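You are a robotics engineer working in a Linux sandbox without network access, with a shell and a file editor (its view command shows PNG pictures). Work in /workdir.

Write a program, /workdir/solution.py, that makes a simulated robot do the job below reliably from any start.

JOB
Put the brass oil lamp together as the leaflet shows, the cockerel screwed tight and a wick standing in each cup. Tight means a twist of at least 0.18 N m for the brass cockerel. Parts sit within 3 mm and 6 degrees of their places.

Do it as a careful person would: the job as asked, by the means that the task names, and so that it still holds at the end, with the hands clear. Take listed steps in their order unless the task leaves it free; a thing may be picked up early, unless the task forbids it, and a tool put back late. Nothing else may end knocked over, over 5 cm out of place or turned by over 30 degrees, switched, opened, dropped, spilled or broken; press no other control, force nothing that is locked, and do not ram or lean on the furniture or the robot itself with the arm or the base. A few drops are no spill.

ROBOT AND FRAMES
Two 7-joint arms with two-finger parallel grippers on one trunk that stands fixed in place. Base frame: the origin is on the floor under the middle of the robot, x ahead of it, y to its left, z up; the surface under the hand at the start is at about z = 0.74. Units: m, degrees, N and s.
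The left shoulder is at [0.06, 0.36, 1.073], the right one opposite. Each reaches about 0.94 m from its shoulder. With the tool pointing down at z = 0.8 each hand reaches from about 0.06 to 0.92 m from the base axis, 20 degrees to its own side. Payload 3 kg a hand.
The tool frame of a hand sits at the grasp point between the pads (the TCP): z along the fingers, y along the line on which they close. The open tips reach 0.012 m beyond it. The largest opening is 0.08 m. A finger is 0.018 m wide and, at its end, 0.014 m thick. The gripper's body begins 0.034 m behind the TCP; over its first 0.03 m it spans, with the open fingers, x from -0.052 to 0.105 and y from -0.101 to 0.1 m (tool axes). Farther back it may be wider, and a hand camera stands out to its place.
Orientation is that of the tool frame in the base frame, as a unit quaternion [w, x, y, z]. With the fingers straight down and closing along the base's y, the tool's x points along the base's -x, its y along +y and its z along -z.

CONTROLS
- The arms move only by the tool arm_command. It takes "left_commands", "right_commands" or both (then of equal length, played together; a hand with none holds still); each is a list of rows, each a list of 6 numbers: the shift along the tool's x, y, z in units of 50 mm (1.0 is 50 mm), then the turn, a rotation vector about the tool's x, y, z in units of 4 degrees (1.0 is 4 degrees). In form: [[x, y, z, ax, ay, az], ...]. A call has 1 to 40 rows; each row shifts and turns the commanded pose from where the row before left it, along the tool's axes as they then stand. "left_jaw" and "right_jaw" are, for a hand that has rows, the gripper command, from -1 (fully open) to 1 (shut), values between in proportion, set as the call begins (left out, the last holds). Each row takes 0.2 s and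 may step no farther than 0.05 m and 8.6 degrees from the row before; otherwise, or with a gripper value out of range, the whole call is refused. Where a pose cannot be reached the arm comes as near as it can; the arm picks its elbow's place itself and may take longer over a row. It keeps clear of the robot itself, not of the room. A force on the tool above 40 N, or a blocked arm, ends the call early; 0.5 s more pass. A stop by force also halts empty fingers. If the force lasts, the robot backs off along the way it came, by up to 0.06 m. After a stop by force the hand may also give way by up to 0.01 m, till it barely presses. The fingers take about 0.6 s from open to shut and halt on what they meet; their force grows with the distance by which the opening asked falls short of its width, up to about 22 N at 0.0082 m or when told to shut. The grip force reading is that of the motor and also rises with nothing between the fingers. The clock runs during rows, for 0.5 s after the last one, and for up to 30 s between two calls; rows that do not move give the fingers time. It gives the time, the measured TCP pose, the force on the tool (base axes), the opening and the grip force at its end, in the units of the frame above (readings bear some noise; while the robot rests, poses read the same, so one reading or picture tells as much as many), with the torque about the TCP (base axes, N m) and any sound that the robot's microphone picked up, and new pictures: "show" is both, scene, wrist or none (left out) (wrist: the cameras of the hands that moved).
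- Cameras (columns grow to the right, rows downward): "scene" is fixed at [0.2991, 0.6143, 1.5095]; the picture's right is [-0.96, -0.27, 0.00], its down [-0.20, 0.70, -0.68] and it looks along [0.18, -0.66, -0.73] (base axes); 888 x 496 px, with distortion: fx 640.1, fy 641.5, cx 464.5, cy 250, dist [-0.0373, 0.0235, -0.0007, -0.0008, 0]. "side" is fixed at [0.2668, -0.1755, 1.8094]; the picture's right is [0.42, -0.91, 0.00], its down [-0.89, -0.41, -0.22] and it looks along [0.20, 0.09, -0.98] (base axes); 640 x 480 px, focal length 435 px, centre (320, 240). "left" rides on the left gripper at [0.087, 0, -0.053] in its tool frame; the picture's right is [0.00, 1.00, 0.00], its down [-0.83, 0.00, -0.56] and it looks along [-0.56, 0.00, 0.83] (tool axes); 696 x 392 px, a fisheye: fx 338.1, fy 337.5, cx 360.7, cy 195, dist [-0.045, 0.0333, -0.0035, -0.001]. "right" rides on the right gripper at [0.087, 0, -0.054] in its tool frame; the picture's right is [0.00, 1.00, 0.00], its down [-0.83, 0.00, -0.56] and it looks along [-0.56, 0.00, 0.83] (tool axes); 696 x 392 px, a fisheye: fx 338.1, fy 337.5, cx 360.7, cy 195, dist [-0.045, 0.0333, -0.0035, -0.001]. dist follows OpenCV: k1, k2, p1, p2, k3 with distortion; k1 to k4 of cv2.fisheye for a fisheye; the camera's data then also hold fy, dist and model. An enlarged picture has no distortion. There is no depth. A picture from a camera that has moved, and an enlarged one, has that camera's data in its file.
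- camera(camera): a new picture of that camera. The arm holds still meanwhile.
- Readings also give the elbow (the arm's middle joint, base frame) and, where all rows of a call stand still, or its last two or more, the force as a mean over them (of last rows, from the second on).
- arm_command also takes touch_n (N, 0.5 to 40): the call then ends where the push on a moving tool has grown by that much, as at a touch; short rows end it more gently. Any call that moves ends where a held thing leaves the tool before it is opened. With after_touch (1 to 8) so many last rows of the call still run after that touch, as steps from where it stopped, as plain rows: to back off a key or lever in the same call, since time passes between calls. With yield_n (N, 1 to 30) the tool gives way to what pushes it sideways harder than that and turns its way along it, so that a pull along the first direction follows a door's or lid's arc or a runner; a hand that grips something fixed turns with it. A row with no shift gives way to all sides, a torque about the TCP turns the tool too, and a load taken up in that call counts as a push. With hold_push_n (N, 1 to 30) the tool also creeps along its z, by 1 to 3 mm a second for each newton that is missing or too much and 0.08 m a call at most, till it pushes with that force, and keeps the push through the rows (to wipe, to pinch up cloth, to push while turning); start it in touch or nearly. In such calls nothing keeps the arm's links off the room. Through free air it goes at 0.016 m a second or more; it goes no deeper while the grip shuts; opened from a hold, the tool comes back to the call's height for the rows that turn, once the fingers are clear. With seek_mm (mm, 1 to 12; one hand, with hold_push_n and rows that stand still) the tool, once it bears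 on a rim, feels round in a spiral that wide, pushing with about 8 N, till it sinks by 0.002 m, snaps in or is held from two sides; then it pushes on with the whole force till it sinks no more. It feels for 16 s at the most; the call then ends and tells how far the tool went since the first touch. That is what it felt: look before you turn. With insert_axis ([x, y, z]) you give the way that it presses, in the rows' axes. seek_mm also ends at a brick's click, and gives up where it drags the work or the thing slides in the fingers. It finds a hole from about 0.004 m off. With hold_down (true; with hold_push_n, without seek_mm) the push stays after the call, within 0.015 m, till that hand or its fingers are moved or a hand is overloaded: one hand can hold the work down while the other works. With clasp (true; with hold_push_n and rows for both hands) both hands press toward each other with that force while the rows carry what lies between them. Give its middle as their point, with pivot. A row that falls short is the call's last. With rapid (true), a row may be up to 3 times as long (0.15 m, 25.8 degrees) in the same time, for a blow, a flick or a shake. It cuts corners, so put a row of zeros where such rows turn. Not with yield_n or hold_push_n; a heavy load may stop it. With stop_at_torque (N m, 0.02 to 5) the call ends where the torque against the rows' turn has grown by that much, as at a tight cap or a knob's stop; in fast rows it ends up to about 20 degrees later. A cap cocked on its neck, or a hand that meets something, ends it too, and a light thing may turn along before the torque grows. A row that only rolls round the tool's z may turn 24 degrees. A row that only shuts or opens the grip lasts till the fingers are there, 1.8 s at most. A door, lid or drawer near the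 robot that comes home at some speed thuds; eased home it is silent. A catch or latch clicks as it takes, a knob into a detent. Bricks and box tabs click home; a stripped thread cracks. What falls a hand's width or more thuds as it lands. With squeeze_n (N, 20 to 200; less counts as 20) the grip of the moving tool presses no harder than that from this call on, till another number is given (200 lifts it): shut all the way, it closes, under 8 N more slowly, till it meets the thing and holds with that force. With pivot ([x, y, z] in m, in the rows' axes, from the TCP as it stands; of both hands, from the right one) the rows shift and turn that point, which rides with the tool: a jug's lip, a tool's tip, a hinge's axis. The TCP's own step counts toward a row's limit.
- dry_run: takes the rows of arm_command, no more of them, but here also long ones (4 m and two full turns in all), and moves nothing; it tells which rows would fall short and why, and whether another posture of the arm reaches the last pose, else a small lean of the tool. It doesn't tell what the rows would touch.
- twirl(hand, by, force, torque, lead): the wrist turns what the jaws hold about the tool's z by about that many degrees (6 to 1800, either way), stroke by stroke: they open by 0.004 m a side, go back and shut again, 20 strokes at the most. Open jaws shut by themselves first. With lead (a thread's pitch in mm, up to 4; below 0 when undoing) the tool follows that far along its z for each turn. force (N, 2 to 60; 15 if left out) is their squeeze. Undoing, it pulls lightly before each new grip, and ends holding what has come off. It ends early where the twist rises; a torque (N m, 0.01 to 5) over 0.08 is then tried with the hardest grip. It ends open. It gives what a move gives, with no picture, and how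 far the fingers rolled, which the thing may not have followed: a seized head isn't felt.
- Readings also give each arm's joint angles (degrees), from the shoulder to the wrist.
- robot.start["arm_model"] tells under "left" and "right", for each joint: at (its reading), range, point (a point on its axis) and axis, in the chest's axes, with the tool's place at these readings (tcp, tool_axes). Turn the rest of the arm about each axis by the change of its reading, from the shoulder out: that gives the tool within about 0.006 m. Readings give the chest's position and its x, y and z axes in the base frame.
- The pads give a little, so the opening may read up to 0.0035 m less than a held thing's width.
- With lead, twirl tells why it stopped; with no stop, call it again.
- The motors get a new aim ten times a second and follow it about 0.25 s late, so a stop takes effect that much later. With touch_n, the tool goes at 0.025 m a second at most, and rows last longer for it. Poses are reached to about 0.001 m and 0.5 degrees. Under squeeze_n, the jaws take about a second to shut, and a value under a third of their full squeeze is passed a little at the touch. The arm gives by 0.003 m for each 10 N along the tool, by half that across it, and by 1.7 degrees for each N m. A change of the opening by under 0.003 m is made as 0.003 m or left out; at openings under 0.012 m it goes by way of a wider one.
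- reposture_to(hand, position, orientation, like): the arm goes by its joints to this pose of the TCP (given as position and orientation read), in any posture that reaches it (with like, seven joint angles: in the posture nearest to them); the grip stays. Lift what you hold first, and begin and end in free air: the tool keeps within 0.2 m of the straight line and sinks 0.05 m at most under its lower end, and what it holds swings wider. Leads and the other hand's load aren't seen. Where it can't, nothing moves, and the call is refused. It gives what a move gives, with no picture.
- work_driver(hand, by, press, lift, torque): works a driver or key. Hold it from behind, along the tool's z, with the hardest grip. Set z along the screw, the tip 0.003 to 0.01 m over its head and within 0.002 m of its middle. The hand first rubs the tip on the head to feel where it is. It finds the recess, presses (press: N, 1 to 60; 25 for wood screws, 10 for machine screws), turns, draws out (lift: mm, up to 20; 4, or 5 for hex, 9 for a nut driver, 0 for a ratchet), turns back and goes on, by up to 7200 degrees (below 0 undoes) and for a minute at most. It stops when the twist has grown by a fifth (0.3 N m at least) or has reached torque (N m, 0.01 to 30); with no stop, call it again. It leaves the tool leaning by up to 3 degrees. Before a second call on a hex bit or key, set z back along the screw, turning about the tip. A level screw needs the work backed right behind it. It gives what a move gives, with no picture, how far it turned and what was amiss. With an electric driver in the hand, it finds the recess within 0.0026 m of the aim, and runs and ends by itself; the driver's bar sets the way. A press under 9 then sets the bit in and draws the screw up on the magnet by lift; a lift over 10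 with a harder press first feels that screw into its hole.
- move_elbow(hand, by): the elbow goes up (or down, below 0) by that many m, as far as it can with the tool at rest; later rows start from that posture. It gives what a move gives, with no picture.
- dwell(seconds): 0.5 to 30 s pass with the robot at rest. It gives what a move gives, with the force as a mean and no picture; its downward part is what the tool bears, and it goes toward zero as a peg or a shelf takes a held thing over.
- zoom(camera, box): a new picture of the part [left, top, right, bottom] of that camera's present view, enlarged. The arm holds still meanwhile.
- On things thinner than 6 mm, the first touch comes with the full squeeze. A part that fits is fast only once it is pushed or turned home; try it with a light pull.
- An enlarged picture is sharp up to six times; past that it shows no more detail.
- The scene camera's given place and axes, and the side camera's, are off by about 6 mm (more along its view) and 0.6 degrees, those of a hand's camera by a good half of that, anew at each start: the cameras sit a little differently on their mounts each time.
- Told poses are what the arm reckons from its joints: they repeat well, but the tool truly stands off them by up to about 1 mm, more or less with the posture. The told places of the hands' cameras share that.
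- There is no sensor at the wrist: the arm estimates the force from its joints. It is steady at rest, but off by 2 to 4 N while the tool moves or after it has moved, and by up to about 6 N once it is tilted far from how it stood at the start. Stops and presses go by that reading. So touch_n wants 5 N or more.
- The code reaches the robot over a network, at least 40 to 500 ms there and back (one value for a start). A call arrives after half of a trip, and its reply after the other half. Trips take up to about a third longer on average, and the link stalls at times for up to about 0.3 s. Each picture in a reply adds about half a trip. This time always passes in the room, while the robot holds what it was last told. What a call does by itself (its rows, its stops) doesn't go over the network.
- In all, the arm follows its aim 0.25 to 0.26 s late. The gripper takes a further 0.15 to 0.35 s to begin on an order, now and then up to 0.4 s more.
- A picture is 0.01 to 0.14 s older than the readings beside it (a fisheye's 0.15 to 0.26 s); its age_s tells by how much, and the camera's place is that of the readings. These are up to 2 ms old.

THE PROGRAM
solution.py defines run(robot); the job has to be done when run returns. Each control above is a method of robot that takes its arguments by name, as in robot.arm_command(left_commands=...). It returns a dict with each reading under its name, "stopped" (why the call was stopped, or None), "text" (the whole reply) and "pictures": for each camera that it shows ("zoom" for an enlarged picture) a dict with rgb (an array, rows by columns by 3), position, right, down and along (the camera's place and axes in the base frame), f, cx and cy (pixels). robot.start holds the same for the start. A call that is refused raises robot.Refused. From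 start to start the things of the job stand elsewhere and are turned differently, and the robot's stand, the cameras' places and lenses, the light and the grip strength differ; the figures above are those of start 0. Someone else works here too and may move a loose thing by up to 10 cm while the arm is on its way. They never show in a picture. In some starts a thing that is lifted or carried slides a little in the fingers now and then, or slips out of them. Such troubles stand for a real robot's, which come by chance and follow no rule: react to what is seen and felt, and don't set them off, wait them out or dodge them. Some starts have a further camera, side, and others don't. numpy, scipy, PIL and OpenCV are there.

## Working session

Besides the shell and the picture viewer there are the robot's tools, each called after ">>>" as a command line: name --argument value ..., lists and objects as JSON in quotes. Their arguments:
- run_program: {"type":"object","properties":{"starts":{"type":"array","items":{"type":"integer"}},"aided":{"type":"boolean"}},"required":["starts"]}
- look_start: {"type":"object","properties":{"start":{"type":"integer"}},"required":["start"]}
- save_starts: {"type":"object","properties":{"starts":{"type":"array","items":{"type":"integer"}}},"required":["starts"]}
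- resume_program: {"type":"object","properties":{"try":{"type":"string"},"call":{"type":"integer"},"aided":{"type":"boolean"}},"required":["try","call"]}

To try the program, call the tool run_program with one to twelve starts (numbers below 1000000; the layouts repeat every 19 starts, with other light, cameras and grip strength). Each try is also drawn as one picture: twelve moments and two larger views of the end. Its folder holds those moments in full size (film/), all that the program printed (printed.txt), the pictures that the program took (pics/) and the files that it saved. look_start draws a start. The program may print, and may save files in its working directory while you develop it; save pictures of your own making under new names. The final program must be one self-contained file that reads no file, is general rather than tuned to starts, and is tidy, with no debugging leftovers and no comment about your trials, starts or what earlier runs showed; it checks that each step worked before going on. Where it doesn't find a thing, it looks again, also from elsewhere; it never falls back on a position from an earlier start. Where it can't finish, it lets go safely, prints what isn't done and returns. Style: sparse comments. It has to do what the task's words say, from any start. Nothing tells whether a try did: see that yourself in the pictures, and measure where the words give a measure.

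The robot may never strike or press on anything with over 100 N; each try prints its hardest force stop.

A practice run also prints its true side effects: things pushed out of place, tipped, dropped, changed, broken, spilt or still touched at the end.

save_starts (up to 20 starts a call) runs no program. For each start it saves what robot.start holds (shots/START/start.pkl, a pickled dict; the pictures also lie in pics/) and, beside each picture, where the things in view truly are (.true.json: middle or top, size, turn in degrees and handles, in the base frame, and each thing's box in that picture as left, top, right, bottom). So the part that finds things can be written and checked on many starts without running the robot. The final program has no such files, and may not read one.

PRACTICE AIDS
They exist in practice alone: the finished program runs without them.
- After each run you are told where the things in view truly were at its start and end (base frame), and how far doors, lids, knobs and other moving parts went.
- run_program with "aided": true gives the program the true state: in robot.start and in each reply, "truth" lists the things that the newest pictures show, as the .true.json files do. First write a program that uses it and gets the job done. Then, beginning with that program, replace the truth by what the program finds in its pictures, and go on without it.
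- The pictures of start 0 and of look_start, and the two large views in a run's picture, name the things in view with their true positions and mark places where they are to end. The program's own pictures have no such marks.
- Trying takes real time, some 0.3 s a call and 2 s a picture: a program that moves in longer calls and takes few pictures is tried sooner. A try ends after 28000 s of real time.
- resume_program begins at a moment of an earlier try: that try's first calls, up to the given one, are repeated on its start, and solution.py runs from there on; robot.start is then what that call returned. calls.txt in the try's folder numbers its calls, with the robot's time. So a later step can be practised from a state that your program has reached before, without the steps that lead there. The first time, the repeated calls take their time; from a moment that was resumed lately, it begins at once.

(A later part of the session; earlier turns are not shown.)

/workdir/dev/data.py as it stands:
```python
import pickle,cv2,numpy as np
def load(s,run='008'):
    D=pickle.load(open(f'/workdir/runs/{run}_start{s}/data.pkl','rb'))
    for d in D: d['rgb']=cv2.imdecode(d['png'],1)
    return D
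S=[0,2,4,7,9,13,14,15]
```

```bash
cd /workdir; sed -n '/^def run/,$p' runs/007_start0/solution.py; cut -c1-230 runs/007_start0/printed.txt | head -75
```

```text
def run(robot):
    b=B(robot);h='left';F=[0.524,-0.005];name='brass cockerel'
    def rep(h,tag=''):
        r=b.r;R=rmat(r[h+'_orientation']);print(tag[:8],r['time'],r[h+'_position'],'yaw %.1f'%np.degrees(np.arctan2(-R[1,0],-R[0,0])),'F',r[h+'_ft_force'],'M',r[h+'_moment'],'gap',r[h+'_finger_gap'],r[h+'_grip_force'],(r['stopped'] or '')[:150],[(k,v) for k,v in r.items() if 'sound' in k or 'hear' in k])
    b.rep=rep
    b.move(h,F+[0.9665],down(45),step=0.002)
    z=0.9665
    for k in range(16):
        z-=0.000625
        r=b.cmd(h,[[0,0,0.000625/18/0.05,0,0,2.5]]*18+[[0]*6],stop_at_torque=0.32,tag='turn')
        b.aim[h]=(np.array(F+[z]),down(45-180))
        if r['stopped']: print(r['text']);b.sync(h);break
        b.jaw(h,0.07)
        b.cmd(h,[[0,0,0,0,0,-5]]*9+[[0]*6],tag='back');b.aim[h]=(np.array(F+[z]),down(45))
        b.jaw(h,0)
    b.cmd(h,[[0]*6]*3,tag='rest');b.truth([name,'lamp foot','five-armed crown'])
    b.jaw(h,0.02);b.cmd(h,[[0]*6]*3,tag='rest');b.jaw(h,0)
    for k in range(10):
        b.cmd(h,[[0,0,0,0,0,0.25]]*3+[[0]*6]*2,tag='+3deg')
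        if k%2:b.truth([name,'lamp foot','five-armed crown'])
    b.jaw(h,0.07);b.sync(h)
    b.move(h,F+[1.04])
    b.truth([name,'lamp foot'])
[ 0.524  93.0 [0.5228, -0.0054, 0.9679] yaw 45.2 F [-3.7, 0.9, 2.9] M [-0.11, 0.27, 0.09] gap 0.0079 22.3  []
turn 97.6 [0.5239, -0.0043, 0.9675] yaw -134.8 F [0.8, 1.3, -0.8] M [-0.3, -0.14, 0.03] gap 0.0079 21.7  []
jaw 99.5 [0.5239, -0.0043, 0.9675] yaw -134.7 F [0.3, 1.6, -0.5] M [-0.3, -0.14, 0.07] gap 0.0703 0.0  []
back 102.3 [0.5237, -0.0047, 0.9667] yaw 45.3 F [1.0, 0.3, -1.4] M [-0.15, 0.23, -0.1] gap 0.0703 0.1  []
jaw 104.1 [0.5237, -0.0046, 0.9666] yaw 45.2 F [1.1, 0.4, -1.2] M [-0.15, 0.24, -0.07] gap 0.0079 21.7  []
turn 109.1 [0.5231, -0.0054, 0.9661] yaw -135.3 F [-1.6, 0.9, -1.6] M [-0.27, 0.1, 0.04] gap 0.0079 21.6  []
jaw 110.9 [0.5246, -0.0051, 0.9664] yaw -134.8 F [0.3, 1.1, -2.1] M [-0.21, -0.08, 0.0] gap 0.0698 0.0  []
back 113.7 [0.5239, -0.0047, 0.967] yaw 45.4 F [0.8, 1.3, -1.3] M [-0.3, -0.01, -0.17] gap 0.0698 0.1  []
jaw 115.9 [0.524, -0.0045, 0.9669] yaw 45.2 F [0.4, 1.5, -1.3] M [-0.29, 0.0, -0.2] gap 0.0079 22.1  []
turn 121.7 [0.5229, -0.0052, 0.9665] yaw -135.0 F [-3.1, -0.8, -0.9] M [-0.05, 0.08, 0.03] gap 0.0079 22.3  []
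jaw 123.5 [0.5243, -0.0049, 0.9669] yaw -134.8 F [-0.7, 0.0, -1.6] M [-0.11, -0.01, 0.02] gap 0.0703 0.1  []
back 126.4 [0.5239, -0.0048, 0.9665] yaw 45.2 F [0.8, 2.6, -1.1] M [-0.32, 0.05, -0.15] gap 0.0703 0.1  []
jaw 128.0 [0.5239, -0.0046, 0.9663] yaw 45.0 F [0.6, 3.0, -1.0] M [-0.33, 0.07, -0.15] gap 0.0079 21.8  []
turn 133.4 [0.523, -0.0053, 0.966] yaw -135.3 F [-3.2, 1.1, -1.1] M [-0.25, -0.08, 0.0] gap 0.0079 21.2  []
jaw 135.0 [0.524, -0.005, 0.9668] yaw -135.0 F [0.5, 1.3, -1.4] M [-0.16, -0.04, -0.08] gap 0.0704 0.0  []
back 137.8 [0.5242, -0.0047, 0.9668] yaw 45.2 F [1.5, 2.3, -2.1] M [-0.3, 0.12, -0.1] gap 0.0704 0.0  []
jaw 139.5 [0.5242, -0.0045, 0.9666] yaw 45.0 F [0.6, 3.3, -2.2] M [-0.25, 0.12, -0.13] gap 0.0079 22.6  []
turn 144.9 [0.523, -0.0053, 0.9662] yaw -135.0 F [-2.1, -1.5, -1.3] M [-0.04, 0.03, -0.01] gap 0.0079 22.0  []
jaw 146.5 [0.5238, -0.0048, 0.9668] yaw -135.0 F [0.5, -0.2, -0.9] M [-0.02, -0.02, -0.02] gap 0.0699 0.1  []
back 149.3 [0.5241, -0.0046, 0.9673] yaw 45.4 F [1.2, -0.2, -1.0] M [-0.02, 0.15, -0.14] gap 0.0699 0.2  []
jaw 151.1 [0.5241, -0.0043, 0.9671] yaw 45.2 F [0.8, 0.0, -1.1] M [0.0, 0.15, -0.14] gap 0.0079 21.3  []
turn 156.1 [0.5228, -0.0056, 0.9665] yaw -135.3 F [-2.2, -1.1, -1.2] M [0.03, 0.02, -0.17] gap 0.0079 21.8  []
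jaw 157.9 [0.5242, -0.0048, 0.9668] yaw -134.6 F [-0.2, -0.2, -2.5] M [-0.08, -0.11, -0.16] gap 0.0696 0.0  []
back 160.7 [0.5242, -0.0047, 0.967] yaw 45.3 F [-0.2, 0.2, -2.3] M [-0.18, -0.14, -0.01] gap 0.0696 0.0  []
jaw 162.5 [0.524, -0.0043, 0.967] yaw 45.0 F [-1.3, 1.4, -2.3] M [-0.1, -0.12, -0.06] gap 0.0079 22.0  []
turn 167.2 [0.5231, -0.0053, 0.9666] yaw -135.1 F [-1.2, 1.4, -1.3] M [-0.21, 0.17, -0.07] gap 0.0079 21.7  []
jaw 168.6 [0.5243, -0.0052, 0.967] yaw -134.6 F [1.4, 0.7, -1.3] M [-0.14, 0.13, -0.12] gap 0.0701 0.0  []
back 171.4 [0.5242, -0.0048, 0.9666] yaw 45.2 F [1.1, 0.4, -1.1] M [-0.28, 0.01, -0.08] gap 0.0701 0.0  []
jaw 173.0 [0.524, -0.0046, 0.9666] yaw 45.0 F [0.3, 1.2, -1.2] M [-0.24, 0.07, -0.07] gap 0.0079 21.6  []
turn 178.1 [0.5231, -0.0055, 0.9659] yaw -135.2 F [-2.0, 1.1, -0.7] M [-0.31, 0.11, -0.13] gap 0.0079 22.2  []
jaw 179.7 [0.5241, -0.0044, 0.9675] yaw -135.0 F [0.2, 0.8, -1.2] M [-0.23, -0.05, -0.17] gap 0.0696 0.1  []
back 182.5 [0.5241, -0.0046, 0.9671] yaw 45.3 F [1.0, 1.2, -2.6] M [-0.27, 0.04, 0.07] gap 0.0696 0.0  []
jaw 184.5 [0.5239, -0.0045, 0.9671] yaw 45.3 F [0.5, 1.7, -2.3] M [-0.25, 0.11, 0.03] gap 0.0079 21.9  []
turn 189.1 [0.5231, -0.0054, 0.9665] yaw -135.2 F [-2.2, 0.5, -1.1] M [-0.11, 0.03, -0.07] gap 0.0079 21.4  []
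jaw 190.7 [0.5244, -0.0049, 0.9668] yaw -134.9 F [0.2, 0.3, -1.5] M [-0.17, -0.08, -0.08] gap 0.0703 0.1  []
back 193.5 [0.5246, -0.0045, 0.9668] yaw 45.4 F [0.2, 1.3, -1.3] M [-0.23, -0.05, 0.12] gap 0.0703 0.0  []
jaw 195.1 [0.5241, -0.0044, 0.9668] yaw 45.2 F [-1.4, 2.2, -1.4] M [-0.17, -0.05, 0.11] gap 0.0079 22.5  []
turn 199.7 [0.5231, -0.0054, 0.9664] yaw -135.0 F [-0.6, 1.0, -1.4] M [-0.2, 0.07, -0.11] gap 0.0079 22.1  []
jaw 201.5 [0.524, -0.0043, 0.9673] yaw -135.0 F [1.6, 0.5, -1.9] M [-0.15, 0.0, -0.18] gap 0.0698 0.0  []
back 204.3 [0.5239, -0.0047, 0.9668] yaw 45.2 F [1.2, 0.2, -1.3] M [-0.08, -0.03, -0.09] gap 0.0698 0.0  []
jaw 206.1 [0.5239, -0.0045, 0.9669] yaw 45.2 F [1.1, 0.4, -1.1] M [-0.03, 0.0, -0.13] gap 0.0079 21.8  []
turn 210.9 [0.5232, -0.0054, 0.9662] yaw -135.1 F [-1.3, 1.6, -1.0] M [-0.28, 0.04, -0.14] gap 0.0079 21.9  []
jaw 212.3 [0.5245, -0.005, 0.9668] yaw -134.7 F [0.9, 2.1, -0.5] M [-0.35, 0.07, -0.18] gap 0.0701 0.1  []
back 215.1 [0.5238, -0.0048, 0.9668] yaw 45.4 F [0.3, 1.5, -0.9] M [-0.15, -0.05, -0.03] gap 0.0701 0.1  []
jaw 216.9 [0.5239, -0.0047, 0.9666] yaw 45.2 F [0.4, 1.1, -0.6] M [-0.08, -0.03, -0.05] gap 0.0079 21.9  []
turn 221.5 [0.5235, -0.005, 0.966] yaw -135.1 F [-1.8, 2.1, -0.8] M [-0.15, 0.1, -0.07] gap 0.0079 22.2  []
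jaw 223.1 [0.524, -0.0043, 0.9666] yaw -135.0 F [0.0, 1.8, -1.0] M [-0.2, -0.07, -0.04] gap 0.0699 0.1  []
back 225.8 [0.5241, -0.0049, 0.9674] yaw 45.2 F [0.9, 0.2, -1.6] M [-0.11, 0.06, -0.07] gap 0.0699 0.1  []
jaw 227.7 [0.5241, -0.0045, 0.9674] yaw 45.1 F [0.3, 0.9, -1.4] M [-0.08, 0.09, -0.08] gap 0.0079 22.0  []
turn 229.3 [0.5242, -0.0047, 0.9673] yaw 17.2 F [1.6, 2.2, -0.9] M [-0.13, 0.02, -0.22] gap 0.0079 22.4 stopped in row 4 (left hand): the torque grew by the amount asked; the commanded pose is now the measured one []
time: 229.3
left_position: [0.5242, -0.0047, 0.9673]
left_orientation: [0.0, -0.15, 0.989, 0.001]
left_ft_force: [1.6, 2.2, -0.9]
left_moment: [-0.13, 0.02, -0.22]
left_finger_gap: 0.0079
left_grip_force: 22.4
left_joint angles: [23.8, 14.4, 15.0, 116.3, -4.9, 49.9, 58.8]
left_elbow: [0.1941, 0.278, 1.359]
right_position: [0.4538, -0.4159, 0.9936]
right_orientation: [0.0, -0.001, 1.0, 0.0]
right_ft_force: [0.4, 0.4, -0.6]
right_moment: [-0.05, 0.26, 0.02]
right_finger_gap: 0.08
right_grip_force: 0.1
right_joint angles: [-10.3, -19.9, 2.2, 152.2, 1.0, 47.7, -9.0]
right_elbow: [0.0309, -0.352, 1.398]
left joints allow a turn about the tool's z of: [300.0, -60.0]
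chest position: [0.0001, -0.0001, 1.073]
chest axes: [[1.0, 0.0, 0.0], [0.0, 1.0, 0.0], [0.0, 0.0, 1.0]]
stopped in row 4 (left hand): the torque grew by the amount asked; the commanded pose is now the measured one
rest 230.7 [0.5242, -0.0047, 0.9673] yaw 17.4 F [1.1, 1.8, -0.8] M [-0.12, 0.03, -0.1] gap 0.0079 22.2  []
   T lamp foot [0.524, -0.005, 0.831] 175.0 0 [0.74, 0.922] {}
   T five-armed crown [0.518, -0.003, 0.857] 72.0 0 [0.846, 0.868] {}
   T brass cockerel [0.523, -0.005, 0.944] 17.0 0 [0.91, 0.978] {}
```

```bash
cd /workdir; cut -c1-200 runs/007_start0/printed.txt | tail -36; sed -n '/^def run/,$p' runs/005_start0/solution.py | tail -32;  cut -c1-200 runs/005_start0/printed.txt | grep -n -i -E "stop|cock" | head
```

```text
rest 230.7 [0.5242, -0.0047, 0.9673] yaw 17.4 F [1.1, 1.8, -0.8] M [-0.12, 0.03, -0.1] gap 0.0079 22.2  []
   T lamp foot [0.524, -0.005, 0.831] 175.0 0 [0.74, 0.922] {}
   T five-armed crown [0.518, -0.003, 0.857] 72.0 0 [0.846, 0.868] {}
   T brass cockerel [0.523, -0.005, 0.944] 17.0 0 [0.91, 0.978] {}
jaw 232.6 [0.5242, -0.0047, 0.9673] yaw 17.2 F [1.1, 1.9, -0.7] M [-0.12, 0.02, -0.05] gap 0.0199 0.0  []
rest 234.0 [0.5242, -0.0047, 0.9673] yaw 17.2 F [1.1, 2.0, -0.8] M [-0.14, 0.03, -0.04] gap 0.0199 0.1  []
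jaw 235.4 [0.5242, -0.0047, 0.9673] yaw 17.2 F [1.1, 2.0, -0.7] M [-0.13, 0.01, -0.07] gap 0.0079 21.6  []
+3deg 237.2 [0.5243, -0.0047, 0.9673] yaw 15.1 F [0.4, 1.4, -0.6] M [-0.15, -0.05, 0.29] gap 0.008 21.6  []
+3deg 239.1 [0.5243, -0.0047, 0.9673] yaw 12.1 F [1.2, 1.0, -1.0] M [-0.15, 0.01, 0.23] gap 0.0082 22.0  []
   T lamp foot [0.524, -0.005, 0.831] 175.0 0 [0.74, 0.922] {}
   T five-armed crown [0.518, -0.003, 0.857] 72.0 0 [0.846, 0.868] {}
   T brass cockerel [0.523, -0.005, 0.944] 14.0 0 [0.91, 0.978] {}
+3deg 241.3 [0.5244, -0.0047, 0.9673] yaw 8.9 F [1.2, 1.0, -1.1] M [-0.07, -0.01, 0.24] gap 0.0087 22.3  []
+3deg 243.1 [0.5245, -0.0047, 0.9673] yaw 6.1 F [0.9, 1.3, -0.9] M [-0.16, 0.08, 0.23] gap 0.0094 22.2  []
   T lamp foot [0.524, -0.005, 0.831] 175.0 0 [0.74, 0.922] {}
   T five-armed crown [0.518, -0.003, 0.857] 72.0 0 [0.846, 0.868] {}
   T brass cockerel [0.523, -0.005, 0.944] 11.0 0 [0.91, 0.978] {}
+3deg 245.4 [0.5246, -0.0047, 0.9673] yaw 3.1 F [0.9, 0.9, -0.8] M [-0.08, -0.04, 0.34] gap 0.0101 22.0  []
+3deg 247.2 [0.5247, -0.0047, 0.9673] yaw 0.2 F [3.3, 0.5, -0.8] M [-0.01, -0.03, 0.36] gap 0.0108 21.8  []
   T lamp foot [0.524, -0.005, 0.831] 175.0 0 [0.74, 0.922] {}
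   T five-armed crown [0.518, -0.003, 0.857] 72.0 0 [0.846, 0.868] {}
   T brass cockerel [0.523, -0.005, 0.944] 10.0 0 [0.91, 0.978] {}
+3deg 249.5 [0.5246, -0.0047, 0.9673] yaw -2.6 F [0.6, 0.3, -1.1] M [0.01, -0.09, 0.39] gap 0.0115 21.9  []
+3deg 251.3 [0.5246, -0.0047, 0.9673] yaw -5.6 F [3.6, 0.1, -1.4] M [0.03, -0.03, 0.37] gap 0.0122 21.9  []
   T lamp foot [0.524, -0.005, 0.831] 175.0 0 [0.74, 0.922] {}
   T five-armed crown [0.518, -0.003, 0.857] 72.0 0 [0.846, 0.868] {}
   T brass cockerel [0.523, -0.005, 0.944] 8.0 0 [0.91, 0.978] {}
+3deg 253.6 [0.5245, -0.0048, 0.9673] yaw -8.7 F [1.3, 1.2, -2.4] M [-0.14, 0.06, 0.45] gap 0.0129 21.7  []
+3deg 255.4 [0.5247, -0.0047, 0.9673] yaw -11.5 F [1.2, 1.8, -2.1] M [-0.19, 0.08, 0.46] gap 0.0136 22.0  []
   T lamp foot [0.524, -0.005, 0.831] 174.0 0 [0.74, 0.922] {}
   T five-armed crown [0.518, -0.003, 0.857] 72.0 0 [0.846, 0.868] {}
   T brass cockerel [0.523, -0.005, 0.944] 6.0 0 [0.91, 0.978] {}
jaw 257.7 [0.5245, -0.0049, 0.9673] yaw -12.3 F [1.5, 2.4, -2.1] M [-0.19, 0.17, -0.07] gap 0.0703 0.0  []
[ 0.524  259.1 [0.5234, -0.005, 1.0405] yaw -12.4 F [0.8, 1.5, -3.0] M [-0.31, 0.06, -0.26] gap 0.0703 0.0  []
   T lamp foot [0.524, -0.005, 0.831] 174.0 0 [0.74, 0.922] {}
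   T brass cockerel [0.523, -0.005, 0.944] 6.0 0 [0.91, 0.978] {}
        if 'crown' in name: P=[P[0]+0.0063,P[1]-0.002]
        pick(P,zg,down(0),g,name)
        b.move(h,P+[1.02]);b.move(h,F+[1.02])
        z0=0.922+zg-0.74
        b.move(h,F+[z0+0.004])
        r=b.move(h,F+[z0-0.008],step=0.002,touch_n=6)
        if r['stopped']:
            r=b.cmd(h,[[0]*6]*2,hold_push_n=8,seek_mm=4);b.sync(h)
        r=b.move(h,F+[zrel],step=0.005,touch_n=10)
        r=b.jaw(h,g)
        b.move(h,F+[1.02])
    name='brass cockerel';P=where(name);zg=0.792
    pick(P,zg,down(-74),0.03,name)
    b.move(h,P+[1.02]);b.move(h,F+[1.02],down(45))
    z0=0.922+zg-0.74
    b.move(h,F+[z0+0.004],show='wrist')
    b.zoom('pre_cock',h,F+[0.935],0.04)
    r=b.move(h,F+[z0-0.012],step=0.001,touch_n=6)
    b.truth([name,'lamp foot'])
    print('SCREW')
    for k in range(22):
        r=b.cmd(h,[[0,0,0,0,0,2.5]]*18,hold_push_n=5,stop_at_torque=0.3,tag='turn')
        b.sync(h);b.truth([name,'lamp foot'])
        if r['stopped'] and 'torque' in r['stopped']: print(r['text']);break
        b.jaw(h,0.07)
        b.cmd(h,[[0,0,0,0,0,-5]]*9+[[0]*6],tag='back')
        b.jaw(h,0)
    b.cmd(h,[[0]*6]*3)
    b.jaw(h,0.07);b.sync(h)
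    b.move(h,F+[1.04])
    b.truth([name,'lamp foot'])
    b.save()
34:brass cockerel[0.305 0.11  1.02 ] left 74.6 [0.3053, 0.1105, 1.0176] [0.002, 0.602, 0.799, 0.001] F [0.4, 0.4, -1.1] M [-0.11, -0.02, 0.05] gap 0.0304 0.0 None []
41:[ 0.524 -0.005  0.962] left 90.9 [0.5239, -0.0052, 0.9711] [0.001, -0.381, 0.925, -0.001] F [0.8, 0.5, -0.5] M [-0.13, 0.27, 0.12] gap 0.0079 21.7 stopped in row 9 (left hand): the force on the tool c
43:   T brass cockerel [0.524, -0.005, 0.955] 45.0 0 [0.921, 0.989] {}
47:   T brass cockerel [0.524, -0.005, 0.951] -135.0 0 [0.917, 0.985] {}
53:   T brass cockerel [0.523, -0.005, 0.95] 45.0 0 [0.916, 0.984] {}
59:   T brass cockerel [0.524, -0.005, 0.95] -135.0 0 [0.916, 0.984] {}
65:   T brass cockerel [0.523, -0.005, 0.949] 45.0 0 [0.915, 0.983] {}
71:   T brass cockerel [0.524, -0.005, 0.948] -135.0 0 [0.914, 0.982] {}
77:   T brass cockerel [0.524, -0.006, 0.948] 45.0 0 [0.914, 0.982] {}
83:   T brass cockerel [0.524, -0.005, 0.947] -135.0 0 [0.913, 0.981] {}
```

```bash
cd /workdir; ls runs/009_start0/pics | head -12; ls runs/009_start0/pics | wc -l; cat runs/009_start0/pics/$(ls runs/009_start0/pics | grep json | sed -n 3p) | head -c 700; echo; python3 - <<'E'
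import sys; sys.path.insert(0,'dev')
from data import *
D=load(0)
d=D[-1]; print({k:v for k,v in d.items() if k not in ('png','rgb','r','truth')}); print(d['truth'][:3])
E
tail -30 runs/008_start0/printed.txt | cut -c1-600
```

```text
156_side.json
156_side.png
161_right.json
161_right.png
162_zoom.json
162_zoom.png
166_right.json
166_right.png
167_zoom.json
167_zoom.png
172_right.json
172_right.png
132
{"position": [0.4633, -0.2077, 0.8433], "right": [-0.3408, 0.9402, -0.0028], "down": [0.5739, 0.2104, 0.7914], "along": [0.7447, 0.2681, -0.6112], "f": 1162.5, "cx": 342.6, "cy": 279.6, "age_s": 0.234}
{'position': array([ 0.5388, -0.0924,  0.9579]), 'right': array([-4.48e-02,  9.99e-01, -5.00e-04]), 'down': array([0.8257, 0.0374, 0.5628]), 'along': array([ 0.5623,  0.0249, -0.8266]), 'f': 1848.0, 'cx': 361.1, 'cy': 712.4, 'age_s': 0.22, 'tag': 'zoom cotton wick', 'cam': 'right'}
[{'name': 'lamp foot', 'centre': [0.524, -0.005, 0.831], 'size': [0.132, 0.132, 0.182], 'yaw': 175.0, 'tilt': 0, 'foot_top_z': [0.74, 0.922]}, {'name': 'bulbous stem', 'centre': [0.392, 0.044, 0.768], 'size': [0.044, 0.042, 0.056], 'yaw': 140.0, 'tilt': 0, 'foot_top_z': [0.74, 0.796]}, {'name': 'five-armed crown', 'centre': [0.599, 0.192, 0.751], 'size': [0.156, 0.151, 0.022], 'yaw': 74.0, 'tilt': 0, 'foot_top_z': [0.74, 0.762]}]
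{'stopped': None, 'text': 'left hand would fall short: row 1, 2 (row 1: the arm is stretched; short by 0.041 m and 0.0 degrees; no clear posture reaches the last pose from here)', 'left hand would fall short': 'row 1, 2 (row 1: the arm is stretched; short by 0.041 m and 0.0 degrees; no clear posture reaches the last pose from here)', 'truth': [{'name': 'lamp foot', 'centre': [0.524, -0.005, 0.831], 'size': [0.132, 0.132, 0.182], 'yaw': 175.0, 'tilt': 0, 'foot_top_z': [0.74, 0.922]}, {'name': 'bulbous stem', 'centre': [0.392, 0.044, 0.768], 'size': [0.044, 0.042, 0.056], 'yaw': 140.0, 'tilt': 0
{'stopped': None, 'text': 'every row is in reach', 'every row is in reach': '', 'truth': [{'name': 'lamp foot', 'centre': [0.524, -0.005, 0.831], 'size': [0.132, 0.132, 0.182], 'yaw': 175.0, 'tilt': 0, 'foot_top_z': [0.74, 0.922]}, {'name': 'bulbous stem', 'centre': [0.392, 0.044, 0.768], 'size': [0.044, 0.042, 0.056], 'yaw': 140.0, 'tilt': 0, 'foot_top_z': [0.74, 0.796]}, {'name': 'five-armed crown', 'centre': [0.599, 0.192, 0.751], 'size': [0.156, 0.151, 0.022], 'yaw': 74.0, 'tilt': 0, 'foot_top_z': [0.74, 0.762]}, {'name': 'ribbed stem', 'centre': [0.366, -0.02, 0.761], 'size': [0.027, 0.02
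{'stopped': None, 'text': 'every row is in reach', 'every row is in reach': '', 'truth': [{'name': 'lamp foot', 'centre': [0.524, -0.005, 0.831], 'size': [0.132, 0.132, 0.182], 'yaw': 175.0, 'tilt': 0, 'foot_top_z': [0.74, 0.922]}, {'name': 'bulbous stem', 'centre': [0.392, 0.044, 0.768], 'size': [0.044, 0.042, 0.056], 'yaw': 140.0, 'tilt': 0, 'foot_top_z': [0.74, 0.796]}, {'name': 'five-armed crown', 'centre': [0.599, 0.192, 0.751], 'size': [0.156, 0.151, 0.022], 'yaw': 74.0, 'tilt': 0, 'foot_top_z': [0.74, 0.762]}, {'name': 'ribbed stem', 'centre': [0.366, -0.02, 0.761], 'size': [0.027, 0.02
```

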